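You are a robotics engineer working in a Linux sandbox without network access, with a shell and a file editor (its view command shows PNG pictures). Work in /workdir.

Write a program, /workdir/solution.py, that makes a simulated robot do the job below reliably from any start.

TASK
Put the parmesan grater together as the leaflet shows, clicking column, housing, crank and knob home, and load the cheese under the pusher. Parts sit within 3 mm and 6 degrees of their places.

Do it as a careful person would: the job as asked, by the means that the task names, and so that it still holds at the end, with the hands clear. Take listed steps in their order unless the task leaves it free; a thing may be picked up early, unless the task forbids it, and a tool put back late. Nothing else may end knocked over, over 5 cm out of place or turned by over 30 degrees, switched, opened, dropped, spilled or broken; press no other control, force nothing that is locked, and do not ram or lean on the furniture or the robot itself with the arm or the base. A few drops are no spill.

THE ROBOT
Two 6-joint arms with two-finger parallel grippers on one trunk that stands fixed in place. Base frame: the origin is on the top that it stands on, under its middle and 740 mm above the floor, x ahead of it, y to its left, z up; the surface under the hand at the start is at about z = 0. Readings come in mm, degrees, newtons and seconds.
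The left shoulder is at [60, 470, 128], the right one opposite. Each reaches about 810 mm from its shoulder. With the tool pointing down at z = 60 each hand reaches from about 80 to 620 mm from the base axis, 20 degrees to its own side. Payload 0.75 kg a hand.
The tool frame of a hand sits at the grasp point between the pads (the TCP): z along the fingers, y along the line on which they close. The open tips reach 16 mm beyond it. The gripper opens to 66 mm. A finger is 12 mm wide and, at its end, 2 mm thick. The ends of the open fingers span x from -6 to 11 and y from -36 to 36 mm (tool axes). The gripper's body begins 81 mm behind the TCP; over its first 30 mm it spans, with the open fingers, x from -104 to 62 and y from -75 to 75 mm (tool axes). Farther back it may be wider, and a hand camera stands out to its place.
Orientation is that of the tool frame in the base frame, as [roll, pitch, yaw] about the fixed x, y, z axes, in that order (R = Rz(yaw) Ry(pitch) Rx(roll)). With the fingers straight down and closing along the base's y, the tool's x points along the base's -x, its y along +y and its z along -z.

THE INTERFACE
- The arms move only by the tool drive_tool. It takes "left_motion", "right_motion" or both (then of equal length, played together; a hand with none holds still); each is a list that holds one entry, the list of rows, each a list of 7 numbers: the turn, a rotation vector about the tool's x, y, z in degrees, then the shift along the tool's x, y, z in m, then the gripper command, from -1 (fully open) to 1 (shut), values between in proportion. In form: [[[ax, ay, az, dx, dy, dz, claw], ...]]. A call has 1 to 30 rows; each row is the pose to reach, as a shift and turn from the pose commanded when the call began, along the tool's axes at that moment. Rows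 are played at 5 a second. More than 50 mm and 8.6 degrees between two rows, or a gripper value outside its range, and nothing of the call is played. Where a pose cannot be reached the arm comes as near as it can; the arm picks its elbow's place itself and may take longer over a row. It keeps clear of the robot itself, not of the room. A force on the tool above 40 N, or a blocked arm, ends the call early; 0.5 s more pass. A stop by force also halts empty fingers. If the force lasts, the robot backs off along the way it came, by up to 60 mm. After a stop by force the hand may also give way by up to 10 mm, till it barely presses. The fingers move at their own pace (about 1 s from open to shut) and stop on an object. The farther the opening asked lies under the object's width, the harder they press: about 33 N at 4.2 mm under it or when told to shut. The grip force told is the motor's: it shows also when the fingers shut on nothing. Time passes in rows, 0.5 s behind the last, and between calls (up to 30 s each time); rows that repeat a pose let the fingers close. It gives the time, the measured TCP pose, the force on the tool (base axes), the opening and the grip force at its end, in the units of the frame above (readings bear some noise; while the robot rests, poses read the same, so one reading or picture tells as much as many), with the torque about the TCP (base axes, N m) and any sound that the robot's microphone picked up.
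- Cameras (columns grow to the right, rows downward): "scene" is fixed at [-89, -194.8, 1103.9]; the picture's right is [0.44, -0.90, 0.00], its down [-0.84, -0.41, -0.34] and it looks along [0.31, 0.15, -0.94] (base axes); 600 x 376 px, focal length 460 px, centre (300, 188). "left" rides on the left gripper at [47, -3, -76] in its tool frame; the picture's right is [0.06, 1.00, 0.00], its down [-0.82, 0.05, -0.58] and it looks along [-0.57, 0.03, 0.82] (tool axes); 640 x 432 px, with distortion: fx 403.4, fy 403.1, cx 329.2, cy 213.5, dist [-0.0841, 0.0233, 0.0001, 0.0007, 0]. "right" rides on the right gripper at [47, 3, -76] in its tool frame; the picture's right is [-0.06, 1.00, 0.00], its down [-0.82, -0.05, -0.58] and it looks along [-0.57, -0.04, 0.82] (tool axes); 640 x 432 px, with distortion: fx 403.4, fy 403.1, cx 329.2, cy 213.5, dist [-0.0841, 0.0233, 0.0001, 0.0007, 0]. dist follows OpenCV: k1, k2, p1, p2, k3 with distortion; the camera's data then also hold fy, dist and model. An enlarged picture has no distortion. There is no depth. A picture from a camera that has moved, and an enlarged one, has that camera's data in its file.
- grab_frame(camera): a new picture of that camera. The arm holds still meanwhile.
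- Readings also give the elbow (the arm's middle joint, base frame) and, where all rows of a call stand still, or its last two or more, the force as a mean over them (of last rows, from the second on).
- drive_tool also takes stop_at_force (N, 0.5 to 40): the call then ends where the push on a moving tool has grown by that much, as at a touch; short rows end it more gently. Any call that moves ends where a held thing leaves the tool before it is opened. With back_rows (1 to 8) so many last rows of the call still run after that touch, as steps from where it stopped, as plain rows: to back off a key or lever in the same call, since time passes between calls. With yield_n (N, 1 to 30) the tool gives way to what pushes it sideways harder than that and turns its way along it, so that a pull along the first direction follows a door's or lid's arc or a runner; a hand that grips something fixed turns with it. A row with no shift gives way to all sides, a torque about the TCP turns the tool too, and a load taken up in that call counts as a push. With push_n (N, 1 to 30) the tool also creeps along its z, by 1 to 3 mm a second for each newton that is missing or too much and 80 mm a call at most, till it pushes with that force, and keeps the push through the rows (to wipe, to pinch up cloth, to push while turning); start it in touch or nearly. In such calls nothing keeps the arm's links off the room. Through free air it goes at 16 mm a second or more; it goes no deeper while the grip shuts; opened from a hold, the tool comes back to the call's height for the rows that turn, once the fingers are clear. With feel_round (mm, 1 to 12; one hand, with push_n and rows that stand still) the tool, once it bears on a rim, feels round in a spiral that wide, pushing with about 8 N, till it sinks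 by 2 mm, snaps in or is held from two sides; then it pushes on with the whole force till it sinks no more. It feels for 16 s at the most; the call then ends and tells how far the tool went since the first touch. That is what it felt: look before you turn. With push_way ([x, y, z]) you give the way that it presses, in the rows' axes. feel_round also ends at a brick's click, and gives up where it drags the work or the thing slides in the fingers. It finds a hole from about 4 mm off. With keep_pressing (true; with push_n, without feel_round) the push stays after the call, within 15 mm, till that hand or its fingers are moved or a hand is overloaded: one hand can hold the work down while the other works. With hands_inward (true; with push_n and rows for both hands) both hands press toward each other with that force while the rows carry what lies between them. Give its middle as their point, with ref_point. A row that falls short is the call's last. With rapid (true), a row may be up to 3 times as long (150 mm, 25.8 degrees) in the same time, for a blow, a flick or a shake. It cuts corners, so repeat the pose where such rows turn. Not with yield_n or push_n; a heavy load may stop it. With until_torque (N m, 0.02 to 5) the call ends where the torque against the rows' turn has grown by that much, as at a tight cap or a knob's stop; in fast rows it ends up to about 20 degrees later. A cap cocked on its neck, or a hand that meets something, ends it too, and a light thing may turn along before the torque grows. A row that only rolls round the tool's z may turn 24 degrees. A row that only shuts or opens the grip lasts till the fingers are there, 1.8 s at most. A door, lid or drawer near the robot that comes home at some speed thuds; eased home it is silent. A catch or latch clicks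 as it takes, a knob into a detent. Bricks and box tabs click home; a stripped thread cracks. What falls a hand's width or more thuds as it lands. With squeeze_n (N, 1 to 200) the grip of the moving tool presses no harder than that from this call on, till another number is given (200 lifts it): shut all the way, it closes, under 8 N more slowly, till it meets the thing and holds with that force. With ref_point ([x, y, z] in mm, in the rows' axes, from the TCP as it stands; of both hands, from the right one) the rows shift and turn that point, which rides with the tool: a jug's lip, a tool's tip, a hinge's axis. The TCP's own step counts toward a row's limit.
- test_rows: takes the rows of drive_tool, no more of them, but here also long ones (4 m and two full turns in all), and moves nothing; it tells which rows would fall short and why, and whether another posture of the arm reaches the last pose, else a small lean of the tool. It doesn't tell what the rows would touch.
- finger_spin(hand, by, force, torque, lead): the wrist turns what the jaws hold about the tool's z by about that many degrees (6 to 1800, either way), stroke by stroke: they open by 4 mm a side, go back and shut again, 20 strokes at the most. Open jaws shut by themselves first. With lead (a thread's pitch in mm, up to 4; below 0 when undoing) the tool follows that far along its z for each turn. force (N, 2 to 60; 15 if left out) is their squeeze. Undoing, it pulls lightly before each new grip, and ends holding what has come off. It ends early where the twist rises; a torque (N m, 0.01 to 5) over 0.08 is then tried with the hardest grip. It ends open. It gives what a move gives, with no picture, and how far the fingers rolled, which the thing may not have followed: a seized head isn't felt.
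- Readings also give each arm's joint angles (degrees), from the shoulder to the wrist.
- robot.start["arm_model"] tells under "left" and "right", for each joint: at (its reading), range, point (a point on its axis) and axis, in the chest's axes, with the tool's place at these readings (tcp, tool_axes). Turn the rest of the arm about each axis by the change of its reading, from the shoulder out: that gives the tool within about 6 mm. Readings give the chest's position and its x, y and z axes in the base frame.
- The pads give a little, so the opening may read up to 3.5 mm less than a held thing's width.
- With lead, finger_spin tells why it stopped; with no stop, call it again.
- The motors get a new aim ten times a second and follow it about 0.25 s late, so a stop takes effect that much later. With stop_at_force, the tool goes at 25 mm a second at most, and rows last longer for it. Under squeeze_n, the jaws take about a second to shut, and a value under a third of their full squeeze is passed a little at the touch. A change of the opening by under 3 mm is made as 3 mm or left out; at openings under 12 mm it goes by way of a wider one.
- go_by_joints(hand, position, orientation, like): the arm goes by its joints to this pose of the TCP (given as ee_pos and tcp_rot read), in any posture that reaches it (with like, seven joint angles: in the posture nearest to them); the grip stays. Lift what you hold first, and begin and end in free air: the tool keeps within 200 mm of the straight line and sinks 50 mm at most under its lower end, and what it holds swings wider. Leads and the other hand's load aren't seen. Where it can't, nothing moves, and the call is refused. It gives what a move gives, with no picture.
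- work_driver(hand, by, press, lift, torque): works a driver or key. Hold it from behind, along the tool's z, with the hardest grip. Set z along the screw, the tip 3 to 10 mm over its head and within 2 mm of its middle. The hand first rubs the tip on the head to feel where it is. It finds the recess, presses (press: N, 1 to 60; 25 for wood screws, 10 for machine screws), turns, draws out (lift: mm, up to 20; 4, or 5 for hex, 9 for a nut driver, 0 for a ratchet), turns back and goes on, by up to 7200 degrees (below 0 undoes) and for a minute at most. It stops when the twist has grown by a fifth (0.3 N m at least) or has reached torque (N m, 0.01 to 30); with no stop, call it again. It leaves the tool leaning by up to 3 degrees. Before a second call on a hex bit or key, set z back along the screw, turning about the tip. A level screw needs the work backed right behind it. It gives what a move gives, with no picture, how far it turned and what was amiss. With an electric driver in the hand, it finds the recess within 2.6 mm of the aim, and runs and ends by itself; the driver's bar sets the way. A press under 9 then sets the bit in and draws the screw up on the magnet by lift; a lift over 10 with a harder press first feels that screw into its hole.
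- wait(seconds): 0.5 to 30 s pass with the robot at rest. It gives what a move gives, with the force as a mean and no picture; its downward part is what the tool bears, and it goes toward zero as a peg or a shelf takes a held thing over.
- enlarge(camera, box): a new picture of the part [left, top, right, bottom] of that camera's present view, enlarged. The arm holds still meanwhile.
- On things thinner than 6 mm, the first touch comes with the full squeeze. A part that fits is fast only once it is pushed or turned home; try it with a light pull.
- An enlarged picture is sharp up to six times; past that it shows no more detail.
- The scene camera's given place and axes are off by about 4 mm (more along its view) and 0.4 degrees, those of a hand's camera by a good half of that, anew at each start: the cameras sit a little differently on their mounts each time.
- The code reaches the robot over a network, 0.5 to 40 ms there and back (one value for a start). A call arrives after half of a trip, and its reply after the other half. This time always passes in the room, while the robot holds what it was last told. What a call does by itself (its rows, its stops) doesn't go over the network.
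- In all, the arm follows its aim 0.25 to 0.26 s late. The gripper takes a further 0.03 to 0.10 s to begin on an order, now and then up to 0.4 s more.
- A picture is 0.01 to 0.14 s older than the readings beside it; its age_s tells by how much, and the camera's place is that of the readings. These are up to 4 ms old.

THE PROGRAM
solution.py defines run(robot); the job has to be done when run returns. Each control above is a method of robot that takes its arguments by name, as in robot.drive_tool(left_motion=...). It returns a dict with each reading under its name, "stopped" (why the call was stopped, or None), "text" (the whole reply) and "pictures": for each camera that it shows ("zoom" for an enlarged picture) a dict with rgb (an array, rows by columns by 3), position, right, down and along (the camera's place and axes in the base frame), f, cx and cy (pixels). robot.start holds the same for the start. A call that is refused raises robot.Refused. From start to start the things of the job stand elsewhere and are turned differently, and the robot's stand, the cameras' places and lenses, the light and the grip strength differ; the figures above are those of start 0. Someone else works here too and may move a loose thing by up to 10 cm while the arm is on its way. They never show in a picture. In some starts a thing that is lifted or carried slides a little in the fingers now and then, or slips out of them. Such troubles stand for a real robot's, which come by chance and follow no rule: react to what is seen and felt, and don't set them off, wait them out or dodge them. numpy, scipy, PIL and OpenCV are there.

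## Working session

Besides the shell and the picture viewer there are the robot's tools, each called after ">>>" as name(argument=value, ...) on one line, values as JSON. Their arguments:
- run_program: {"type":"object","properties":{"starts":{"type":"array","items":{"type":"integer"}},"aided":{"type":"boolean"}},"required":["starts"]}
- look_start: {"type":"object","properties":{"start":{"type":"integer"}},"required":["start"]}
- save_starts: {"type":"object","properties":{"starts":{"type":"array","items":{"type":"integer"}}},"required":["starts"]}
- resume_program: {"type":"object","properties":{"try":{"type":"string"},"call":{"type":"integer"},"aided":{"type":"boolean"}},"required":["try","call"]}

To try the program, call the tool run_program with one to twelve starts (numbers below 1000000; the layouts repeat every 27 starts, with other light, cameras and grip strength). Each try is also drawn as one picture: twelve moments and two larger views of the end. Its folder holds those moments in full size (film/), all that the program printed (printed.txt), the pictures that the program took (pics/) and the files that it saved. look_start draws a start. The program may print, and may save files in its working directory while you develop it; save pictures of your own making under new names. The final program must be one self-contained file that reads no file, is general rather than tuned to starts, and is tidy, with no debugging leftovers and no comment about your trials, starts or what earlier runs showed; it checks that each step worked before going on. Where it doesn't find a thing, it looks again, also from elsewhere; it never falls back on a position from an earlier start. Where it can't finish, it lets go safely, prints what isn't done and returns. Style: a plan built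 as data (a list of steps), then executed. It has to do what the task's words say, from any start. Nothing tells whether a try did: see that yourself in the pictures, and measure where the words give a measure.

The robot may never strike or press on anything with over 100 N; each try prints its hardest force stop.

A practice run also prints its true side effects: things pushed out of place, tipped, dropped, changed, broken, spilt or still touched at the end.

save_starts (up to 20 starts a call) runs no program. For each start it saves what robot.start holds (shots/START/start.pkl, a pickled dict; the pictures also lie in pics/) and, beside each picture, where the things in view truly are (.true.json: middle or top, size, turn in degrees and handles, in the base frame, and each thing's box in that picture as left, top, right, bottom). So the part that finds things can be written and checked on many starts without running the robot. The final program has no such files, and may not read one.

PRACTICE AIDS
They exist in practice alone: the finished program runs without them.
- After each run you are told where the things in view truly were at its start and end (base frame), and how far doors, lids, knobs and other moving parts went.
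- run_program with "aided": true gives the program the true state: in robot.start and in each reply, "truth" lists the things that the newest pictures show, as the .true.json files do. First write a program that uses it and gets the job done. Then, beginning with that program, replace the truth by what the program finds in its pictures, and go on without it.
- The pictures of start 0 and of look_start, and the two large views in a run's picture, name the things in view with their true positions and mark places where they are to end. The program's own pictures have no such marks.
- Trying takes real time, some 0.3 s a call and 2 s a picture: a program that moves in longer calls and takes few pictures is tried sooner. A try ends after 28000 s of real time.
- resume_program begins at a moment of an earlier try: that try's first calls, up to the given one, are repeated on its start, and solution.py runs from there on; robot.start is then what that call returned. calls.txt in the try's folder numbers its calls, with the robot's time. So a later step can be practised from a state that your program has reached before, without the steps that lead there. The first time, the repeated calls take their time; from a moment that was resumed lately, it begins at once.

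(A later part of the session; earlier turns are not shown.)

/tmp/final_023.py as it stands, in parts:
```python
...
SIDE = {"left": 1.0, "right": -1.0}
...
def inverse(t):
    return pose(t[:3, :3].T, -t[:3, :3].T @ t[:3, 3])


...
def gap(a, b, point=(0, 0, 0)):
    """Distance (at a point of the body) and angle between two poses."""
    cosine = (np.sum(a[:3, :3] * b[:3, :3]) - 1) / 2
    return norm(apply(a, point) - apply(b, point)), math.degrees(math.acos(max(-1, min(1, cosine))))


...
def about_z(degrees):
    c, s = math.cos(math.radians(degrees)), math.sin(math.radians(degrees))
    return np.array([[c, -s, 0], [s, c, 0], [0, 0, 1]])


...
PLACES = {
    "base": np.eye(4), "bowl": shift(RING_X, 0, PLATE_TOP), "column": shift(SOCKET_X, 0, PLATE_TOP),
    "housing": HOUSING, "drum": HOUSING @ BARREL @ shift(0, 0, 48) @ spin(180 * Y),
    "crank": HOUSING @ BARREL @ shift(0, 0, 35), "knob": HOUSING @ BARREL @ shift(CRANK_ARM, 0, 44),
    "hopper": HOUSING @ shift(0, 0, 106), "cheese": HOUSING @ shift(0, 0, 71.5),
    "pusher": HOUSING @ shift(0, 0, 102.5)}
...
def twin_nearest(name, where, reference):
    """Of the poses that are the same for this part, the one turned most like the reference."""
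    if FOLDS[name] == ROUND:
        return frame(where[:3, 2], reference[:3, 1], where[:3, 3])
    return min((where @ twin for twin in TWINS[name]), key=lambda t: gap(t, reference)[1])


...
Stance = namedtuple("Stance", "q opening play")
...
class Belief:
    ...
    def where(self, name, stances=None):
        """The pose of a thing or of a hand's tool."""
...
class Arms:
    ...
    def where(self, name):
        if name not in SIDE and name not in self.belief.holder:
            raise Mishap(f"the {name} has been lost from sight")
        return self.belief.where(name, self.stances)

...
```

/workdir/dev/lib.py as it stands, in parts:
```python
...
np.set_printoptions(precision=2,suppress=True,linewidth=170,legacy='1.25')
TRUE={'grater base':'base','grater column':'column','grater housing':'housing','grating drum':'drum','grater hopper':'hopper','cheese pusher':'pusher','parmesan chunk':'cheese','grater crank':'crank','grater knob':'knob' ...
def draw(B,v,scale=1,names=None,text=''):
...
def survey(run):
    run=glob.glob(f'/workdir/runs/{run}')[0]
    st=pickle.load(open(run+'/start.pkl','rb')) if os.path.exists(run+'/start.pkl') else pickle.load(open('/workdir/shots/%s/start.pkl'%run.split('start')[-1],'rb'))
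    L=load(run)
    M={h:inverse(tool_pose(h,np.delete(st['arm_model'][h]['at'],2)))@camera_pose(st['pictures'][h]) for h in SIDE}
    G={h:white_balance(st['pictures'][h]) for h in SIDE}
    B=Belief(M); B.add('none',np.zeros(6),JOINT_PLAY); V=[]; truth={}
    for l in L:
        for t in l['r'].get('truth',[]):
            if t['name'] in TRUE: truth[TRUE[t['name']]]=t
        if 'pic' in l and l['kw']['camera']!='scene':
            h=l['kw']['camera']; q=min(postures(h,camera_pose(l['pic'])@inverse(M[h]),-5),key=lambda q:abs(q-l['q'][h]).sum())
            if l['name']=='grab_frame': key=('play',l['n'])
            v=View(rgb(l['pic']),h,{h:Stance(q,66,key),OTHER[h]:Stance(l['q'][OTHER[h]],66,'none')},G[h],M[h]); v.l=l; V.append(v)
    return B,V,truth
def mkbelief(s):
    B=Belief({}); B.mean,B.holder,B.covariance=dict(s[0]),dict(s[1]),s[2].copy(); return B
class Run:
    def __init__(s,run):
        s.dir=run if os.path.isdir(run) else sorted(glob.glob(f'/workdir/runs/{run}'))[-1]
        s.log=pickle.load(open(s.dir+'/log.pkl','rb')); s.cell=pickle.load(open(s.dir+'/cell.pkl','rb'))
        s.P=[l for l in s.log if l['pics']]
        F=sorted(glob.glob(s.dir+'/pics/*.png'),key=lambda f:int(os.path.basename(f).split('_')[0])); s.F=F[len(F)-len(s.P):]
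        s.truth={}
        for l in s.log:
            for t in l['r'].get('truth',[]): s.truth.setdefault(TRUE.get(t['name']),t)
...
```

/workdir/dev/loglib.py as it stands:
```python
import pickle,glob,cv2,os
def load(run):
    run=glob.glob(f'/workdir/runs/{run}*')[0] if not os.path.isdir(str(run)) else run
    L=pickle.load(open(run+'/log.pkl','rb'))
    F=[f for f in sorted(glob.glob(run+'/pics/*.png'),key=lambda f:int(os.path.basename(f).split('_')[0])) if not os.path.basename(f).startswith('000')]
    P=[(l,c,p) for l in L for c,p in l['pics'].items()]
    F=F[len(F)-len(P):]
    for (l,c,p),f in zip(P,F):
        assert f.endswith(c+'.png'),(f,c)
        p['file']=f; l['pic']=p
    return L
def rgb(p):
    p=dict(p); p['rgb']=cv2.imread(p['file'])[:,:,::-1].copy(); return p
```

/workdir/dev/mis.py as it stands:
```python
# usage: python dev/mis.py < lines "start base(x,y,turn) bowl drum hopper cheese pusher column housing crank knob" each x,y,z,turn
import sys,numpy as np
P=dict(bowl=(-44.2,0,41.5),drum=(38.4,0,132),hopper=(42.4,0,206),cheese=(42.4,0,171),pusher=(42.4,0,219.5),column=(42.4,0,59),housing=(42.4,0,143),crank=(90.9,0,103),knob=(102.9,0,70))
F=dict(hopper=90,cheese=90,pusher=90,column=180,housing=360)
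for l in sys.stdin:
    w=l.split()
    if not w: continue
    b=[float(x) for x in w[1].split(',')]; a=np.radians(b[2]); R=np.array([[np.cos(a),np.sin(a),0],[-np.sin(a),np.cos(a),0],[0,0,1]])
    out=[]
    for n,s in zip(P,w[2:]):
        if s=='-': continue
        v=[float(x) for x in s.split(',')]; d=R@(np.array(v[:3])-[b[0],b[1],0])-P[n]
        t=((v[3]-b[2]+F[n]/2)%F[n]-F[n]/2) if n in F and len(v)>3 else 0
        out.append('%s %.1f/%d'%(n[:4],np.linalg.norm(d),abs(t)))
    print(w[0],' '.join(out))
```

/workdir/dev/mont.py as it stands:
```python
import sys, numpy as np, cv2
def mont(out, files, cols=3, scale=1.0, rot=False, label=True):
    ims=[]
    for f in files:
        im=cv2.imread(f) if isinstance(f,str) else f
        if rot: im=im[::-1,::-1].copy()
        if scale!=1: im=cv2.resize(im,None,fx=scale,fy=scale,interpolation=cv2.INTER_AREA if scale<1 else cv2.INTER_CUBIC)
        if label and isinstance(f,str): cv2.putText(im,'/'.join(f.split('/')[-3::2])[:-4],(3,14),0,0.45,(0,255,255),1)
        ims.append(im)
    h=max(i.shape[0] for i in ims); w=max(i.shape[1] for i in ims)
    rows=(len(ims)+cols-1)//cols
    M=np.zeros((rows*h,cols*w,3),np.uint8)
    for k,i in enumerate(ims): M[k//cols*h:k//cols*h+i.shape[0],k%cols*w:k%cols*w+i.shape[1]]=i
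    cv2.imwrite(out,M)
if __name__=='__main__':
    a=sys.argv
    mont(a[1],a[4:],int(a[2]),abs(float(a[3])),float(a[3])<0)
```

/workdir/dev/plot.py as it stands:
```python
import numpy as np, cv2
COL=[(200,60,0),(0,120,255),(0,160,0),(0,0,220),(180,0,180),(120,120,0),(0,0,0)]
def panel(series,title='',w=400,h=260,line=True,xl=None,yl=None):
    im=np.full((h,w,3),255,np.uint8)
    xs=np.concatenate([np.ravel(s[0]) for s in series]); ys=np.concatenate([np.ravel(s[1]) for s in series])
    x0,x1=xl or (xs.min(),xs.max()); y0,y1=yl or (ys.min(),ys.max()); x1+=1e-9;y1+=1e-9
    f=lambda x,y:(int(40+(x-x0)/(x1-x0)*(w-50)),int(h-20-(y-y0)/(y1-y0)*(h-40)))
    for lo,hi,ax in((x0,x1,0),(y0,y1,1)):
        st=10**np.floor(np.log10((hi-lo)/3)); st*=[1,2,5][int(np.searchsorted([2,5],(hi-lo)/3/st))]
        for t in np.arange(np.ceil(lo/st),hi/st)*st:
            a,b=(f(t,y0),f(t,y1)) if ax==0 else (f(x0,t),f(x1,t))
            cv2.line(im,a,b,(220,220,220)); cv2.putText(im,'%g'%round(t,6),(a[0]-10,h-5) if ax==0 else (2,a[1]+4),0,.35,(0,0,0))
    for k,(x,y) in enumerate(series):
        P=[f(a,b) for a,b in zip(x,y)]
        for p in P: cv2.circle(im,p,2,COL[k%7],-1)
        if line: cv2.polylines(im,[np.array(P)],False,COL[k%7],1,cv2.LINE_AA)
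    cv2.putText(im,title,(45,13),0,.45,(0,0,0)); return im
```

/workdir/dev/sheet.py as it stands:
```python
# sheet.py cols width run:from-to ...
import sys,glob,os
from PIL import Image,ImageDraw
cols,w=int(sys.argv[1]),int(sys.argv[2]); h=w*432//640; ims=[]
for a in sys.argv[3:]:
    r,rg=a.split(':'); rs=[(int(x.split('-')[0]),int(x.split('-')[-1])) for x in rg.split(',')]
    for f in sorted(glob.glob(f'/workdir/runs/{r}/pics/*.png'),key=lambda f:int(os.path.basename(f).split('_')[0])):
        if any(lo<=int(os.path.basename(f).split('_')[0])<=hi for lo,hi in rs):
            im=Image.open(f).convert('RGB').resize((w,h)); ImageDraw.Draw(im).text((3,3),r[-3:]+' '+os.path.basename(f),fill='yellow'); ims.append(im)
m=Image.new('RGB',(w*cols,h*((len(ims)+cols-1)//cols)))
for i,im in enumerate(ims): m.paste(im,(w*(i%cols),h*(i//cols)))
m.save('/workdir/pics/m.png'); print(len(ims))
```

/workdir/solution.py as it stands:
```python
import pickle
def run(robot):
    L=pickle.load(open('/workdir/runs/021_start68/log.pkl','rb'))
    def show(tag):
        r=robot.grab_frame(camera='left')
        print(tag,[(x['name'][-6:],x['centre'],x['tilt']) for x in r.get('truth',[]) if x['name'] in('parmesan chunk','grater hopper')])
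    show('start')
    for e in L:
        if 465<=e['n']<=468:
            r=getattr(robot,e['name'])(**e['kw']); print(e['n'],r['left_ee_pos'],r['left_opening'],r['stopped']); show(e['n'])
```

```bash
cd /workdir && cp /tmp/final_023.py solution.py && awk '$1>=452 && $1<=466' runs/021_start68/trace.txt | grep -v "TEXT" | cut -c1-190; cd dev; cat > ch.py <<'EOF'
from lib import *
for r in sorted(sum((glob.glob('/workdir/runs/'+g) for g in sys.argv[1:]),[])):
    if not os.path.exists(r+'/cell.pkl'): continue
    L=pickle.load(open(r+'/log.pkl','rb'))
    for i,e in enumerate(L):
        if e['stack'].endswith('insert>check_grip>snap') and 'after' in e and e['after'][1].get('cheese') in SIDE:
            B=mkbelief(e['after']); st={k:Stance(*x) for k,x in e['stances'].items()}
            place=B.where('housing')@inverse(PLACES['housing'])@PLACES['cheese']; w=twin_nearest('cheese',B.where('cheese',st),place); rel=inverse(place)@w
            T={TRUE.get(t['name']):t for t in e['r']['truth']}; H=[t for x in L[:i+1] for t in x['r'].get('truth',[]) if t['name']=='grater housing'][-1]
            after=[t for x in L[i:i+5] for t in x['r'].get('truth',[]) if t['name']=='parmesan chunk'][-1]
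            hop=(inverse(B.where('housing'))@B.where('hopper'))[:3,3]
            print(r[-11:],e['n'],'mine',rel[:3,3].round(1),'ang %.1f'%gap(w,place)[1],'hopper',hop.round(1),'| true h',T['cheese']['centre'][2]-171,'tilt',T['cheese']['tilt']%90,'xy',(about_z(-H['yaw'])@np.subtract(T['cheese']['centre'],H['centre']))[:2].round(1),'after',after['centre'][2])
EOF
python ch.py '019_*' '020_*' '021_*'
```

```text
452 p138 725s track p138 left cheese True HELD [0.84 0.78 0.74] slip [-0.04  0.02 -0.21] [ 0.11  0.29 -0.  ] [-1.67 -0.5  -0.55]
452 p138 725s track p138 left hopper True [0.89 0.44 0.74] [ 0.22 -0.61  0.47]
452 p138 725s track p138 left bowl True [0.98 0.22 0.97] [-0.13 -0.33  0.16]
452 p138 725s track p138 left drum True [0.88 0.09 0.94] [ 0.72 -1.09 -0.23]
452 p138 725s track p138 left knob True [1.   0.11 0.96] [ 1.27 -1.81 -1.36]
458 p138 731s settle left [ 0.23  0.63  0.89  0.27 -0.11  0.02] lag [-0.07 -0.29  0.45  0.16 -0.31 -0.08]
459 p138 732s feed left 3.92 F 0.0 [-0.17  0.15  0.19 -0.07] []
460 p138 733s feed left 1.16 F 0.0 [-0.32  0.52 -0.13  0.31] []
461 p138 734s feed left 1.38 F 0.0 [ 0.05 -0.92 -0.25  0.2 ] []
462 p138 734s feed left 1.88 F 0.0 [-0.45  1.21 -0.01 -0.1 ] []
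463 p138 735s feed left -1.46 F 0.0 [-1.02  1.47  0.17 -0.09] []
463 p138 735s inserted cheese [ 1.8  39.55  0.27] 1.38 False
464 p139 735s track p139 left cheese True HELD [0.94 0.89 0.82] slip [-2.11 -0.   -2.74] [-0.46  6.21 -0.19] [-1.18  0.33 -1.24]
466 p139 738s narrow cheese 38.6 38.1
019_start31 639 mine [ 1.8  1.8 40.1] ang 0.6 hopper [ -0.5   0.3 106. ] | true h 41.0 tilt 89 xy [1. 1.] after 171.0
019_start36 469 mine [-0.2 -0.6 40. ] ang 2.8 hopper [  0.2  -0.2 106. ] | true h 41.0 tilt 0 xy [ 0.3 -1. ] after 171.0
019_start38 477 mine [-0.6 -4.5 40.9] ang 6.1 hopper [  0.3  -0.4 106. ] | true h 42.0 tilt 2 xy [-0.1 -2. ] after 171.0
019_start43 487 mine [-0.1 -1.  38.1] ang 0.8 hopper [  0.3   0.3 106.1] | true h 38.0 tilt 2 xy [-0.9 -1.1] after 171.0
019_start47 501 mine [-0.5 -0.2 42.1] ang 0.9 hopper [ -0.7   0.7 106.1] | true h 42.0 tilt 0 xy [ 0.9 -1.1] after 171.0
019_start51 705 mine [ 2.4 -1.7 39.7] ang 4.0 hopper [  0.5   0.4 106.1] | true h 42.0 tilt 1 xy [ 0.9 -2. ] after 171.0
019_start54 465 mine [ 6.9 -2.6 38. ] ang 16.2 hopper [  0.1   0.4 106.2] | true h 40.0 tilt 1 xy [-2.2 -2.9] after 231.0
019_start54 472 mine [ 9.  -1.8 83.2] ang 17.3 hopper [  0.1   0.4 106.2] | true h 86.0 tilt 1 xy [-0.1 -2. ] after 53.0
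019_start54 534 mine [ 1.7 -1.8 39.1] ang 4.5 hopper [  0.3   0.3 106.1] | true h 41.0 tilt 1 xy [-1.1 -1.9] after 171.0
019_start56 475 mine [ 4.7 -1.2 42.3] ang 6.4 hopper [ -0.6   0.2 106. ] | true h 46.0 tilt 0 xy [ 1. -2.] after 171.0
020_start57 493 mine [ 2.4 -0.1 42.5] ang 2.1 hopper [ -0.    0.2 105.9] | true h 42.0 tilt 0 xy [ 2.  -0.9] after 171.0
020_start59 465 mine [-1.  -1.6 36.1] ang 1.2 hopper [ -0.1  -0.3 106.1] | true h 37.0 tilt 3 xy [-1.2 -0.7] after 171.0
020_start61 522 mine [-1.3 -1.4 41.7] ang 0.8 hopper [ -0.7   0.3 106.2] | true h 43.0 tilt 1 xy [-1.1 -1.9] after 171.0
020_start62 547 mine [ 4.7 -2.7 41.8] ang 5.7 hopper [ -0.    0.1 106. ] | true h 44.0 tilt 0 xy [ 1.5 -2.8] after 171.0
020_start66 468 mine [-0.1  2.9 41.9] ang 1.5 hopper [ -0.4   0.6 106. ] | true h 43.0 tilt 1 xy [-0.1  2. ] after 171.0
020_start67 518 mine [ 0.3  0.3 40.8] ang 0.6 hopper [  0.3   0.3 105.9] | true h 41.0 tilt 2 xy [1.  0.2] after 171.0
020_start69 533 mine [ 1.1  1.9 40.8] ang 1.7 hopper [ -0.6   0.3 105.9] | true h 42.0 tilt 2 xy [0.2 1. ] after 171.0
020_start72 561 mine [ 0.7 -1.7 40.5] ang 0.5 hopper [  0.4  -0.4 106.1] | true h 42.0 tilt 0 xy [ 0.2 -1. ] after 171.0
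020_start77 506 mine [ 1.4 -1.5 40.3] ang 0.5 hopper [ -0.1  -0.4 106.2] | true h 40.0 tilt 1 xy [ 1.1 -0.9] after 171.0
021_start55 522 mine [-0.5 -0.7 41.9] ang 1.6 hopper [  0.7  -0.  106. ] | true h 42.0 tilt 2 xy [-0.9 -1.1] after 171.0
021_start58 506 mine [ 0.7 -0.7 41.3] ang 1.1 hopper [ -0.3   0.4 106. ] | true h 42.0 tilt 89 xy [ 0. -1.] after 171.0
021_start59 440 mine [ 0.2 -1.1 42.2] ang 3.5 hopper [  0.   -0.4 106.1] | true h 43.0 tilt 89 xy [ 0.7 -1.2] after 171.0
021_start60 449 mine [ 1.1  0.9 42.8] ang 1.1 hopper [ -0.6   0.  106.1] | true h 43.0 tilt 89 xy [ 1. -0.] after 171.0
021_start63 680 mine [ 3.5 -0.1 41.5] ang 4.8 hopper [  0.3   0.3 106. ] | true h 43.0 tilt 0 xy [ 0.3 -0.9] after 171.0
021_start64 474 mine [ 0.3 -2.2 43.8] ang 5.2 hopper [ -0.5  -0.2 105.9] | true h 45.0 tilt 1 xy [0. 0.] after 171.0
021_start68 464 mine [ 1.4  1.6 42.3] ang 6.2 hopper [ -0.2  -0.4 106. ] | true h 44.0 tilt 10 xy [1.9 0.6] after 211.0
021_start68 518 mine [-0.1 -1.  40.9] ang 1.0 hopper [ -0.3  -0.3 106.1] | true h 42.0 tilt 1 xy [-0.7 -1.2] after 171.0
021_start70 480 mine [ 1.   1.2 40.5] ang 0.6 hopper [ -0.   0. 106.] | true h 41.0 tilt 2 xy [1.9 1.2] after 171.0
021_start77 517 mine [-1.  -1.1 42.1] ang 0.8 hopper [ -0.5  -0.5 106.1] | true h 43.0 tilt 89 xy [-1.9 -1.1] after 171.0
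```

>>> run_program(starts=[126,127,128,129,130,131,132,133,134])

```text
start 126: the program ran to its end; ended at 1047 s after 671 calls; force stops 0; side effects: none; picture: runs/024_start126/film.png
truly, at the start (base frame, mm): grater base middle [321.0, -24.0, 19.0], turned -100.0 degrees; cheese bowl middle [406.0, 245.0, 35.0], turned 5.0 degrees; grating drum middle [228.0, 226.0, 46.0], turned -68.0 degrees; grater hopper middle [371.0, -395.0, 28.0], turned -64.0 degrees; parmesan chunk middle [240.0, 367.0, 16.0], turned -102.0 degrees; cheese pusher middle [311.0, -244.0, 45.0], turned -154.0 degrees; grater column middle [149.0, -220.0, 41.0], turned -128.0 degrees; grater housing middle [582.0, -267.0, 29.0], turned 102.0 degrees; grater crank middle [148.0, -305.0, 20.0], turned 22.0 degrees; grater knob middle [448.0, -397.0, 29.0], turned -28.0 degrees; small parts board middle [320.0, 230.0, 13.0], turned -90.0 degrees; wide parts board middle [320.0, -290.0, 12.0], turned -90.0 degrees; leaflet middle [597.0, -26.0, 133.0], turned -86.0 degrees; roasting pan middle [550.0, 375.0, 12.0], turned -90.0 degrees
truly, at the end (base frame, mm): grater base middle [322.0, -24.0, 19.0], turned -100.0 degrees; cheese bowl middle [331.0, 20.0, 41.0], turned 27.0 degrees; grating drum middle [315.0, -62.0, 132.0], turned 169.0 degrees; grater hopper middle [314.0, -66.0, 206.0], turned 169.0 degrees; parmesan chunk middle [314.0, -67.0, 171.0], turned -10.0 degrees; cheese pusher middle [313.0, -65.0, 220.0], turned -11.0 degrees; grater column middle [314.0, -66.0, 59.0], turned -100.0 degrees; grater housing middle [314.0, -66.0, 143.0], turned -101.0 degrees; grater crank middle [305.0, -113.0, 103.0], turned 169.0 degrees; grater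 knob middle [302.0, -125.0, 70.0], turned -11.0 degrees; wide parts board middle [320.0, -290.0, 12.0], turned -90.0 degrees; small parts board middle [320.0, 230.0, 13.0], turned -90.0 degrees; orange t-shirt middle [282.0, 536.0, 32.0], its own corners (two of the hem, then the upper outer ends) [[361.0, 540.0, 1.0], [289.0, 532.0, 1.0], [233.0, 634.0, 1.0], [337.0, 459.0, 1.0]], the middle of its top edge [198.0, 559.0, 5.0], 20% lying open; roasting pan middle [550.0, 375.0, 12.0], turned -90.0 degrees; red napkin middle [297.0, -618.0, 20.0], its own corners [[263.0, -562.0, 1.0], [216.0, -631.0, 3.0], [271.0, -699.0, 16.0], [409.0, -534.0, 24.0]], 24% lying open
bowl: the bowl is no longer where it was
housing: the housing does not come to lie as it should
The grater is put together and loaded.

start 127: the program ran to its end; ended at 741 s after 485 calls; force stops 0; side effects: none; picture: runs/024_start127/film.png
truly, at the start (base frame, mm): grater base middle [273.0, 81.0, 19.0], turned -93.0 degrees; cheese bowl middle [392.0, 305.0, 35.0], turned -90.0 degrees; grating drum middle [228.0, 326.0, 46.0], turned -74.0 degrees; grater hopper middle [410.0, -295.0, 25.0], turned 35.0 degrees; parmesan chunk middle [338.0, 407.0, 28.0], turned -73.0 degrees; cheese pusher middle [297.0, -217.0, 45.0], turned -58.0 degrees; grater column middle [157.0, -291.0, 41.0], turned 7.0 degrees; grater housing middle [481.0, -134.0, 51.0], turned -178.0 degrees; grater crank middle [211.0, -201.0, 26.0], turned 103.0 degrees; grater knob middle [210.0, -104.0, 29.0], turned 61.0 degrees; small parts board middle [320.0, 330.0, 13.0], turned -90.0 degrees; wide parts board middle [299.0, -185.0, 12.0], turned -83.0 degrees; leaflet middle [596.0,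 75.0, 133.0], turned -90.0 degrees; roasting pan middle [550.0, 475.0, 12.0], turned -90.0 degrees; orange t-shirt middle [282.0, 636.0, 32.0], its own corners (two of the hem, then the upper outer ends) [[361.0, 640.0, 1.0], [289.0, 632.0, 1.0], [233.0, 734.0, 1.0], [336.0, 559.0, 1.0]], the middle of its top edge [198.0, 659.0, 5.0], 20% lying open
truly, at the end (base frame, mm): grater base middle [273.0, 81.0, 19.0], turned -93.0 degrees; cheese bowl middle [275.0, 127.0, 41.0], turned 67.0 degrees; grating drum middle [271.0, 43.0, 132.0], turned -4.0 degrees; grater hopper middle [271.0, 39.0, 206.0], turned 176.0 degrees; parmesan chunk middle [272.0, 37.0, 171.0], turned 86.0 degrees; cheese pusher middle [271.0, 38.0, 219.0], turned -94.0 degrees; grater column middle [271.0, 39.0, 59.0], turned -93.0 degrees; grater housing middle [271.0, 39.0, 143.0], turned -93.0 degrees; grater crank middle [269.0, -9.0, 103.0], turned -6.0 degrees; grater knob middle [269.0, -22.0, 70.0], turned -3.0 degrees; small parts board middle [320.0, 330.0, 13.0], turned -90.0 degrees; red napkin middle [298.0, -518.0, 20.0], its own corners [[263.0, -462.0, 1.0], [216.0, -531.0, 3.0], [271.0, -599.0, 16.0], [410.0, -434.0, 24.0]], 24% lying open; wide parts board middle [299.0, -184.0, 12.0], turned -83.0 degrees; roasting pan middle [550.0, 475.0, 12.0], turned -90.0 degrees; orange t-shirt middle [282.0, 636.0, 32.0], its own corners (two of the hem, then the upper outer ends) [[361.0, 640.0, 1.0], [289.0, 632.0, 1.0], [233.0, 734.0, 1.0], [336.0, 559.0, 1.0]], the middle of its top edge [198.0, 659.0, 5.0], 20% lying open; table caddy middle [547.0, -513.0, 13.0], turned -90.0 degrees
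The grater is put together and loaded.

start 128: the program ran to its end; ended at 829 s after 574 calls; force stops 0; side effects: none; picture: runs/024_start128/film.png
truly, at the start (base frame, mm): grater base middle [296.0, -9.0, 19.0], turned -84.0 degrees; cheese bowl middle [372.0, 275.0, 35.0], turned 18.0 degrees; grating drum middle [216.0, 236.0, 46.0], turned -73.0 degrees; grater hopper middle [442.0, -402.0, 24.0], turned 28.0 degrees; parmesan chunk middle [274.0, 327.0, 28.0], turned -100.0 degrees; cheese pusher middle [319.0, -279.0, 45.0], turned -72.0 degrees; grater column middle [111.0, -170.0, 15.0], turned -55.0 degrees; grater housing middle [450.0, -215.0, 71.0], turned -69.0 degrees; grater crank middle [209.0, -368.0, 26.0], turned 102.0 degrees; grater knob middle [314.0, -426.0, 12.0], turned -179.0 degrees; wide parts board middle [320.0, -290.0, 12.0], turned -90.0 degrees; small parts board middle [308.0, 238.0, 13.0], turned -91.0 degrees; leaflet middle [606.0, -45.0, 133.0], turned -89.0 degrees
truly, at the end (base frame, mm): grater base middle [296.0, -9.0, 19.0], turned -84.0 degrees; cheese bowl middle [291.0, 36.0, 41.0], turned 103.0 degrees; grating drum middle [301.0, -47.0, 132.0], turned -174.0 degrees; grater hopper middle [301.0, -51.0, 206.0], turned -174.0 degrees; parmesan chunk middle [302.0, -53.0, 171.0], turned 96.0 degrees; cheese pusher middle [299.0, -52.0, 220.0], turned 96.0 degrees; grater column middle [301.0, -51.0, 59.0], turned 96.0 degrees; grater housing middle [301.0, -51.0, 143.0], turned -84.0 degrees; grater crank middle [306.0, -99.0, 103.0], turned -174.0 degrees; grater knob middle [307.0, -111.0, 70.0], turned -174.0 degrees; wide parts board middle [320.0, -290.0, 12.0], turned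 -90.0 degrees; small parts board middle [308.0, 238.0, 13.0], turned -91.0 degrees; orange t-shirt middle [282.0, 536.0, 32.0], its own corners (two of the hem, then the upper outer ends) [[361.0, 540.0, 1.0], [289.0, 532.0, 1.0], [233.0, 634.0, 1.0], [337.0, 459.0, 1.0]], the middle of its top edge [198.0, 559.0, 5.0], 20% lying open; roasting pan middle [550.0, 375.0, 12.0], turned -90.0 degrees; red napkin middle [297.0, -618.0, 20.0], its own corners [[263.0, -562.0, 1.0], [216.0, -631.0, 3.0], [271.0, -699.0, 16.0], [409.0, -534.0, 24.0]], 24% lying open
column: there is no clear way for the right arm
The grater is put together and loaded.

start 129: the program ran to its end; ended at 758 s after 485 calls; force stops 0; side effects: none; picture: runs/024_start129/film.png
truly, at the start (base frame, mm): grater base middle [298.0, 79.0, 19.0], turned -79.0 degrees; cheese bowl middle [341.0, 334.0, 35.0], turned 96.0 degrees; grating drum middle [229.0, 328.0, 46.0], turned -73.0 degrees; grater hopper middle [355.0, -240.0, 28.0], turned -46.0 degrees; parmesan chunk middle [222.0, 428.0, 28.0], turned -108.0 degrees; cheese pusher middle [305.0, -165.0, 45.0], turned -90.0 degrees; grater column middle [138.0, -176.0, 41.0], turned -18.0 degrees; grater housing middle [396.0, -113.0, 71.0], turned -165.0 degrees; grater crank middle [242.0, -272.0, 26.0], turned -24.0 degrees; grater knob middle [395.0, -321.0, 12.0], turned 175.0 degrees; small parts board middle [321.0, 336.0, 13.0], turned -88.0 degrees; red napkin middle [297.0, -518.0, 20.0], its own corners [[263.0, -462.0, 1.0], [216.0, -531.0, 3.0], [271.0, -599.0, 16.0], [409.0, -434.0, 24.0]], 24% lying open; roasting pan middle [550.0, 475.0, 12.0], turned -90.0 degrees; orange t-shirt middle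 [282.0, 636.0, 32.0], its own corners (two of the hem, then the upper outer ends) [[361.0, 640.0, 1.0], [289.0, 632.0, 1.0], [233.0, 734.0, 1.0], [337.0, 559.0, 1.0]], the middle of its top edge [198.0, 659.0, 5.0], 20% lying open; leaflet middle [603.0, 68.0, 133.0], turned -92.0 degrees; table caddy middle [547.0, -513.0, 13.0], turned -90.0 degrees
truly, at the end (base frame, mm): grater base middle [298.0, 79.0, 19.0], turned -79.0 degrees; cheese bowl middle [292.0, 122.0, 41.0], turned 161.0 degrees; grating drum middle [305.0, 42.0, 132.0], turned 10.0 degrees; grater hopper middle [306.0, 38.0, 206.0], turned 101.0 degrees; parmesan chunk middle [306.0, 37.0, 171.0], turned 11.0 degrees; cheese pusher middle [305.0, 39.0, 219.0], turned 10.0 degrees; grater column middle [306.0, 38.0, 59.0], turned 101.0 degrees; grater housing middle [306.0, 38.0, 143.0], turned -80.0 degrees; grater crank middle [315.0, -9.0, 103.0], turned -5.0 degrees; grater knob middle [318.0, -21.0, 70.0], turned -169.0 degrees; small parts board middle [321.0, 336.0, 13.0], turned -88.0 degrees; red napkin middle [297.0, -518.0, 20.0], its own corners [[263.0, -462.0, 1.0], [216.0, -531.0, 3.0], [271.0, -599.0, 16.0], [409.0, -434.0, 24.0]], 24% lying open; wide parts board middle [320.0, -190.0, 12.0], turned -90.0 degrees; roasting pan middle [550.0, 475.0, 12.0], turned -90.0 degrees; orange t-shirt middle [282.0, 636.0, 32.0], its own corners (two of the hem, then the upper outer ends) [[361.0, 640.0, 1.0], [289.0, 632.0, 1.0], [233.0, 734.0, 1.0], [337.0, 559.0, 1.0]], the middle of its top edge [198.0, 659.0, 5.0], 20% lying open; table caddy middle [547.0, -513.0, 13.0], turned -90.0 degrees
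The grater is put together and loaded.

start 130: the program ran to its end; ended at 745 s after 434 calls; force stops 0; side effects: none; picture: runs/024_start130/film.png
truly, at the start (base frame, mm): grater base middle [271.0, 95.0, 19.0], turned -87.0 degrees; cheese bowl middle [311.0, 315.0, 35.0], turned -99.0 degrees; grating drum middle [211.0, 345.0, 46.0], turned -75.0 degrees; grater hopper middle [365.0, -244.0, 28.0], turned -15.0 degrees; parmesan chunk middle [407.0, 415.0, 28.0], turned 32.0 degrees; cheese pusher middle [242.0, -109.0, 45.0], turned 66.0 degrees; grater column middle [185.0, -239.0, 53.0], turned -105.0 degrees; grater housing middle [433.0, -112.0, 71.0], turned 63.0 degrees; grater crank middle [173.0, -300.0, 23.0], turned 166.0 degrees; grater knob middle [319.0, -109.0, 29.0], turned -47.0 degrees; small parts board middle [303.0, 343.0, 13.0], turned -94.0 degrees; wide parts board middle [317.0, -197.0, 12.0], turned -89.0 degrees; leaflet middle [590.0, 73.0, 133.0], turned -89.0 degrees; roasting pan middle [550.0, 475.0, 12.0], turned -90.0 degrees
truly, at the end (base frame, mm): grater base middle [271.0, 95.0, 19.0], turned -87.0 degrees; cheese bowl middle [271.0, 139.0, 41.0], turned 59.0 degrees; grating drum middle [273.0, 56.0, 132.0], turned 3.0 degrees; grater hopper middle [365.0, -244.0, 28.0], turned -15.0 degrees; parmesan chunk middle [407.0, 415.0, 28.0], turned 32.0 degrees; cheese pusher middle [128.0, -123.0, 33.0], turned -6.0 degrees; grater column middle [273.0, 53.0, 59.0], turned 94.0 degrees; grater housing middle [273.0, 53.0, 143.0], turned -87.0 degrees; grater crank middle [181.0, -339.0, 11.0], turned 128.0 degrees; grater knob middle [278.0, -173.0, 29.0], turned -110.0 degrees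; small parts board middle [303.0, 343.0, 13.0], turned -94.0 degrees; red napkin middle [297.0, -518.0, 20.0], its own corners [[263.0, -462.0, 1.0], [216.0, -531.0, 3.0], [271.0, -599.0, 16.0], [409.0, -434.0, 24.0]], 24% lying open; wide parts board middle [317.0, -197.0, 12.0], turned -89.0 degrees; roasting pan middle [550.0, 475.0, 12.0], turned -90.0 degrees; orange t-shirt middle [282.0, 636.0, 32.0], its own corners (two of the hem, then the upper outer ends) [[361.0, 640.0, 1.0], [289.0, 632.0, 1.0], [233.0, 734.0, 1.0], [337.0, 559.0, 1.0]], the middle of its top edge [198.0, 659.0, 5.0], 20% lying open; table caddy middle [547.0, -513.0, 13.0], turned -90.0 degrees
crank: stopped in row 6 (right hand): the held thing left the tool; the commanded pose is now the measured one
crank: there is no way to take hold of the crank
crank: there is no way to take hold of the crank
crank: there is no way to take hold of the crank
crank: there is no way to take hold of the crank
crank: there is no way to take hold of the crank
crank: there is no way to take hold of the crank
crank: there is no way to take hold of the crank
crank: there is no way to take hold of the crank
Not done: crank, knob, hopper, cheese, pusher

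start 131: the program ran to its end; ended at 868 s after 545 calls; force stops 0; side effects: none; picture: runs/024_start131/film.png
truly, at the start (base frame, mm): grater base middle [279.0, 82.0, 19.0], turned -93.0 degrees; cheese bowl middle [362.0, 345.0, 35.0], turned 69.0 degrees; grating drum middle [228.0, 326.0, 46.0], turned -74.0 degrees; grater hopper middle [458.0, -303.0, 22.0], turned -45.0 degrees; parmesan chunk middle [198.0, 423.0, 28.0], turned 129.0 degrees; cheese pusher middle [379.0, -101.0, 45.0], turned 73.0 degrees; grater column middle [213.0, -250.0, 53.0], turned -27.0 degrees; grater housing middle [510.0, -99.0, 55.0], turned 93.0 degrees; grater crank middle [136.0, -241.0, 14.0], turned -142.0 degrees; grater knob middle [344.0, -248.0, 29.0], turned -15.0 degrees; small parts board middle [320.0, 330.0, 13.0], turned -90.0 degrees; wide parts board middle [320.0, -190.0, 12.0], turned -90.0 degrees; roasting pan middle [550.0, 475.0, 12.0], turned -90.0 degrees; leaflet middle [616.0, 78.0, 133.0], turned -88.0 degrees; orange t-shirt middle [282.0, 636.0, 32.0], its own corners (two of the hem, then the upper outer ends) [[361.0, 640.0, 1.0], [289.0, 632.0, 1.0], [233.0, 734.0, 1.0], [336.0, 559.0, 1.0]], the middle of its top edge [198.0, 659.0, 5.0], 20% lying open
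truly, at the end (base frame, mm): grater base middle [279.0, 82.0, 19.0], turned -93.0 degrees; cheese bowl middle [281.0, 126.0, 41.0], turned 107.0 degrees; grating drum middle [277.0, 44.0, 132.0], turned -4.0 degrees; grater hopper middle [276.0, 40.0, 206.0], turned 87.0 degrees; parmesan chunk middle [276.0, 40.0, 171.0], turned 177.0 degrees; cheese pusher middle [277.0, 39.0, 220.0], turned 176.0 degrees; grater column middle [276.0, 40.0, 59.0], turned -94.0 degrees; grater housing middle [276.0, 40.0, 143.0], turned -94.0 degrees; grater crank middle [273.0, -8.0, 103.0], turned -16.0 degrees; grater knob middle [273.0, -21.0, 70.0], turned -4.0 degrees; small parts board middle [320.0, 330.0, 13.0], turned -90.0 degrees; red napkin middle [298.0, -518.0, 20.0], its own corners [[263.0, -462.0, 1.0], [216.0, -531.0, 3.0], [271.0, -599.0, 16.0], [410.0, -434.0, 24.0]], 24% lying open; wide parts board middle [320.0, -190.0, 12.0], turned -90.0 degrees; roasting pan middle [550.0, 475.0, 12.0], turned -90.0 degrees; orange t-shirt middle [282.0, 636.0, 32.0], its own corners (two of the hem, then the upper outer ends) [[361.0, 640.0, 1.0], [289.0, 632.0, 1.0], [233.0, 734.0, 1.0], [336.0, 559.0, 1.0]], the middle of its top edge [198.0, 659.0, 5.0], 20% lying open; table caddy middle [547.0, -513.0, 13.0], turned -90.0 degrees
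The grater is put together and loaded.

start 132: the program ran to its end; ended at 822 s after 574 calls; force stops 0; side effects: none; picture: runs/024_start132/film.png
truly, at the start (base frame, mm): grater base middle [319.0, -24.0, 19.0], turned -87.0 degrees; cheese bowl middle [405.0, 265.0, 35.0], turned -98.0 degrees; grating drum middle [220.0, 245.0, 46.0], turned -74.0 degrees; grater hopper middle [418.0, -400.0, 28.0], turned -9.0 degrees; cheese pusher middle [282.0, -269.0, 45.0], turned -44.0 degrees; grater column middle [116.0, -301.0, 15.0], turned -56.0 degrees; grater housing middle [441.0, -285.0, 71.0], turned -42.0 degrees; grater crank middle [228.0, -401.0, 26.0], turned 93.0 degrees; grater knob middle [335.0, -375.0, 29.0], turned 120.0 degrees; small parts board middle [312.0, 244.0, 13.0], turned -93.0 degrees; wide parts board middle [313.0, -334.0, 12.0], turned -86.0 degrees; leaflet middle [585.0, -14.0, 133.0], turned -90.0 degrees
truly, at the end (base frame, mm): grater base middle [320.0, -25.0, 19.0], turned -87.0 degrees; cheese bowl middle [319.0, 19.0, 41.0], turned -76.0 degrees; grating drum middle [322.0, -63.0, 132.0], turned -177.0 degrees; grater hopper middle [323.0, -67.0, 206.0], turned 92.0 degrees; parmesan chunk middle [320.0, -65.0, 171.0], turned 2.0 degrees; cheese pusher middle [322.0, -66.0, 219.0], turned 92.0 degrees; grater column middle [322.0, -67.0, 59.0], turned 92.0 degrees; grater housing middle [322.0, -67.0, 143.0], turned -88.0 degrees; grater crank middle [324.0, -114.0, 103.0], turned -2.0 degrees; grater knob middle [326.0, -127.0, 70.0], turned -178.0 degrees; wide parts board middle [313.0, -334.0, 12.0], turned -86.0 degrees; small parts board middle [312.0, 244.0, 13.0], turned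 -93.0 degrees; orange t-shirt middle [282.0, 536.0, 32.0], its own corners (two of the hem, then the upper outer ends) [[361.0, 540.0, 1.0], [289.0, 532.0, 1.0], [233.0, 634.0, 1.0], [337.0, 459.0, 1.0]], the middle of its top edge [198.0, 559.0, 5.0], 20% lying open; roasting pan middle [550.0, 375.0, 12.0], turned -90.0 degrees; red napkin middle [297.0, -618.0, 20.0], its own corners [[263.0, -562.0, 1.0], [216.0, -631.0, 3.0], [271.0, -699.0, 16.0], [409.0, -534.0, 24.0]], 24% lying open
The grater is put together and loaded.

start 133: the program ran to its end; ended at 1030 s after 605 calls; force stops 0; side effects: none; picture: runs/024_start133/film.png
truly, at the start (base frame, mm): grater base middle [267.0, 43.0, 19.0], turned -89.0 degrees; cheese bowl middle [368.0, 328.0, 35.0], turned 37.0 degrees; grating drum middle [228.0, 276.0, 46.0], turned -73.0 degrees; grater hopper middle [404.0, -280.0, 28.0], turned -18.0 degrees; parmesan chunk middle [264.0, 421.0, 16.0], turned 88.0 degrees; cheese pusher middle [315.0, -182.0, 45.0], turned -10.0 degrees; grater column middle [111.0, -198.0, 19.0], turned 118.0 degrees; grater housing middle [438.0, -150.0, 71.0], turned -7.0 degrees; grater crank middle [161.0, -224.0, 21.0], turned 167.0 degrees; grater knob middle [322.0, -257.0, 29.0], turned 165.0 degrees; small parts board middle [320.0, 280.0, 13.0], turned -90.0 degrees; wide parts board middle [320.0, -240.0, 12.0], turned -90.0 degrees; leaflet middle [605.0, -23.0, 133.0], turned -88.0 degrees; orange t-shirt middle [282.0, 586.0, 32.0], its own corners (two of the hem, then the upper outer ends) [[361.0, 590.0, 1.0], [289.0, 582.0, 1.0], [233.0, 684.0, 1.0], [337.0, 509.0, 1.0]], the middle of its top edge [198.0, 609.0, 5.0],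 20% lying open; roasting pan middle [550.0, 425.0, 12.0], turned -90.0 degrees
truly, at the end (base frame, mm): grater base middle [268.0, 43.0, 19.0], turned -89.0 degrees; cheese bowl middle [266.0, 89.0, 41.0], turned -132.0 degrees; grating drum middle [268.0, 6.0, 132.0], turned 1.0 degrees; grater hopper middle [268.0, 1.0, 206.0], turned -178.0 degrees; parmesan chunk middle [270.0, 1.0, 171.0], turned 3.0 degrees; cheese pusher middle [270.0, 1.0, 220.0], turned -88.0 degrees; grater column middle [268.0, 2.0, 59.0], turned -89.0 degrees; grater housing middle [268.0, 1.0, 143.0], turned -88.0 degrees; grater crank middle [270.0, -46.0, 103.0], turned 0.0 degrees; grater knob middle [271.0, -59.0, 70.0], turned -178.0 degrees; small parts board middle [320.0, 280.0, 13.0], turned -90.0 degrees; wide parts board middle [320.0, -240.0, 12.0], turned -90.0 degrees; red napkin middle [297.0, -568.0, 20.0], its own corners [[263.0, -512.0, 1.0], [216.0, -581.0, 3.0], [271.0, -649.0, 16.0], [409.0, -484.0, 24.0]], 24% lying open; orange t-shirt middle [282.0, 586.0, 32.0], its own corners (two of the hem, then the upper outer ends) [[361.0, 590.0, 1.0], [289.0, 582.0, 1.0], [233.0, 684.0, 1.0], [337.0, 509.0, 1.0]], the middle of its top edge [198.0, 609.0, 5.0], 20% lying open; roasting pan middle [550.0, 425.0, 12.0], turned -90.0 degrees; table caddy middle [547.0, -563.0, 13.0], turned -90.0 degrees
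cheese: the cheese does not sit in its place
cheese: the cheese does not sit in its place
The grater is put together and loaded.

start 134: the program ran to its end; ended at 782 s after 504 calls; force stops 0; side effects: none; picture: runs/024_start134/film.png
truly, at the start (base frame, mm): grater base middle [314.0, -46.0, 19.0], turned -91.0 degrees; cheese bowl middle [450.0, 141.0, 35.0], turned 93.0 degrees; grating drum middle [228.0, 226.0, 46.0], turned -58.0 degrees; grater hopper middle [452.0, -363.0, 28.0], turned -143.0 degrees; parmesan chunk middle [403.0, 285.0, 28.0], turned 169.0 degrees; cheese pusher middle [484.0, -199.0, 27.0], turned -180.0 degrees; grater column middle [143.0, -337.0, 41.0], turned 108.0 degrees; grater housing middle [395.0, -248.0, 71.0], turned -90.0 degrees; grater crank middle [201.0, -261.0, 26.0], turned -148.0 degrees; grater knob middle [276.0, -338.0, 29.0], turned 54.0 degrees; wide parts board middle [320.0, -290.0, 12.0], turned -90.0 degrees; small parts board middle [320.0, 230.0, 13.0], turned -90.0 degrees; leaflet middle [610.0, -25.0, 133.0], turned -90.0 degrees; roasting pan middle [550.0, 375.0, 12.0], turned -90.0 degrees
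truly, at the end (base frame, mm): grater base middle [315.0, -46.0, 19.0], turned -91.0 degrees; cheese bowl middle [317.0, -4.0, 41.0], turned -144.0 degrees; grating drum middle [314.0, -84.0, 132.0], turned -2.0 degrees; grater hopper middle [314.0, -88.0, 206.0], turned 89.0 degrees; parmesan chunk middle [315.0, -89.0, 171.0], turned -1.0 degrees; cheese pusher middle [315.0, -88.0, 219.0], turned -91.0 degrees; grater column middle [314.0, -88.0, 59.0], turned -91.0 degrees; grater housing middle [314.0, -88.0, 143.0], turned -91.0 degrees; grater crank middle [314.0, -136.0, 103.0], turned -4.0 degrees; grater knob middle [314.0, -149.0, 70.0], turned 179.0 degrees; wide parts board middle [320.0, -290.0, 12.0], turned -90.0 degrees; small parts board middle [320.0, 230.0, 13.0], turned -90.0 degrees; orange t-shirt middle [282.0, 536.0, 32.0], its own corners (two of the hem, then the upper outer ends) [[361.0, 540.0, 1.0], [289.0, 532.0, 1.0], [233.0, 634.0, 1.0], [337.0, 459.0, 1.0]], the middle of its top edge [198.0, 559.0, 5.0], 20% lying open; roasting pan middle [550.0, 375.0, 12.0], turned -90.0 degrees; red napkin middle [298.0, -618.0, 20.0], its own corners [[263.0, -562.0, 1.0], [216.0, -631.0, 3.0], [271.0, -699.0, 16.0], [410.0, -534.0, 24.0]], 24% lying open
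The grater is put together and loaded.
```

```bash
cd /workdir && python dev/mis.py <<'EOF'
126 322,-24,-100 331,20,41 315,-62,132 314,-66,206,169 314,-67,171,-10 313,-65,220,-11 314,-66,59,-100 314,-66,143,-101 305,-113,103 302,-125,70
127 273,81,-93 275,127,41 271,43,132 271,39,206,176 272,37,171,86 271,38,219,-94 271,39,59,-93 271,39,143,-93 269,-9,103 269,-22,70
128 296,-9,-84 291,36,41 301,-47,132 301,-51,206,-174 302,-53,171,96 299,-52,220,96 301,-51,59,96 301,-51,143,-84 306,-99,103 307,-111,70
129 298,79,-79 292,122,41 305,42,132 306,38,206,101 306,37,171,11 305,39,219,10 306,38,59,101 306,38,143,-80 315,-9,103 318,-21,70
131 279,82,-93 281,126,41 277,44,132 276,40,206,87 276,40,171,177 277,39,220,176 276,40,59,-94 276,40,143,-94 273,-8,103 273,-21,70
132 320,-25,-87 319,19,41 322,-63,132 323,-67,206,92 320,-65,171,2 322,-66,219,92 322,-67,59,92 322,-67,143,-88 324,-114,103 326,-127,70
133 268,43,-89 266,89,41 268,6,132 268,1,206,-178 270,1,171,3 270,1,220,-88 268,2,59,-89 268,1,143,-88 270,-46,103 271,-59,70
134 315,-46,-91 317,-4,41 314,-84,132 314,-88,206,89 315,-89,171,-1 315,-88,219,-91 314,-88,59,-91 314,-88,143,-91 314,-136,103 314,-149,70
EOF
ls runs/024_start130/pics/*.png | xargs -n1 basename | sort -n | awk -F_ '$1>215' | tr '\n' ' ' | sed 's/.png//g'; rm -f pics/m.png; python dev/sheet.py 5 320 024_start130:240-400
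```

```text
126 bowl 1.5/0 drum 0.4/0 hopp 0.7/1 chee 1.4/0 push 1.9/1 colu 0.7/0 hous 0.7/1 cran 1.3/0 knob 2.2/0
127 bowl 2.0/0 drum 0.3/0 hopp 0.4/1 chee 2.1/1 push 0.9/1 colu 0.4/0 hous 0.4/0 cran 1.1/0 knob 1.4/0
128 bowl 1.2/0 drum 1.0/0 hopp 0.6/0 chee 2.4/0 push 1.7/0 colu 0.6/0 hous 0.6/0 cran 0.6/0 knob 0.4/0
129 bowl 2.5/0 drum 0.8/0 hopp 0.6/0 chee 0.4/0 push 2.0/1 colu 0.6/0 hous 0.6/1 cran 1.3/0 knob 1.1/0
131 bowl 0.6/0 drum 0.3/0 hopp 0.9/0 chee 0.9/0 push 0.9/1 colu 0.9/1 hous 0.9/1 cran 1.5/0 knob 0.7/0
132 bowl 1.4/0 drum 0.3/0 hopp 0.9/1 chee 3.2/1 push 1.4/1 colu 0.4/1 hous 0.4/1 cran 1.9/0 knob 1.0/0
133 bowl 2.2/0 drum 1.5/0 hopp 0.8/1 chee 1.3/2 push 1.4/1 colu 1.6/0 hous 0.8/1 cran 1.9/0 knob 1.5/0
134 bowl 2.6/0 drum 0.5/0 hopp 0.5/0 chee 1.0/0 push 1.0/0 colu 0.5/0 hous 0.5/0 cran 1.1/0 knob 0.8/0
217_left 220_left 225_left 226_zoom 228_left 229_zoom 232_left 252_left 253_zoom 258_left 260_left 271_left 274_left 276_left 279_left 282_left 283_zoom 286_left 287_zoom 290_left 318_left 319_zoom 323_right 325_right 327_right 329_right 333_right 343_left 346_right 349_right 351_right 353_right 356_right 358_right 360_right 364_right 378_right 380_right 383_right 385_right 387_right 389_right 393_right 396_right 412_right 414_right 417_left 421_right 423_right 426_left 429_right 431_right 435_left 438_right 440_right 443_left 446_right 448_right 452_left 455_right 457_right 460_left 463_right 465_right 469_left 472_right 474_right 476_right 478_right 37
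```

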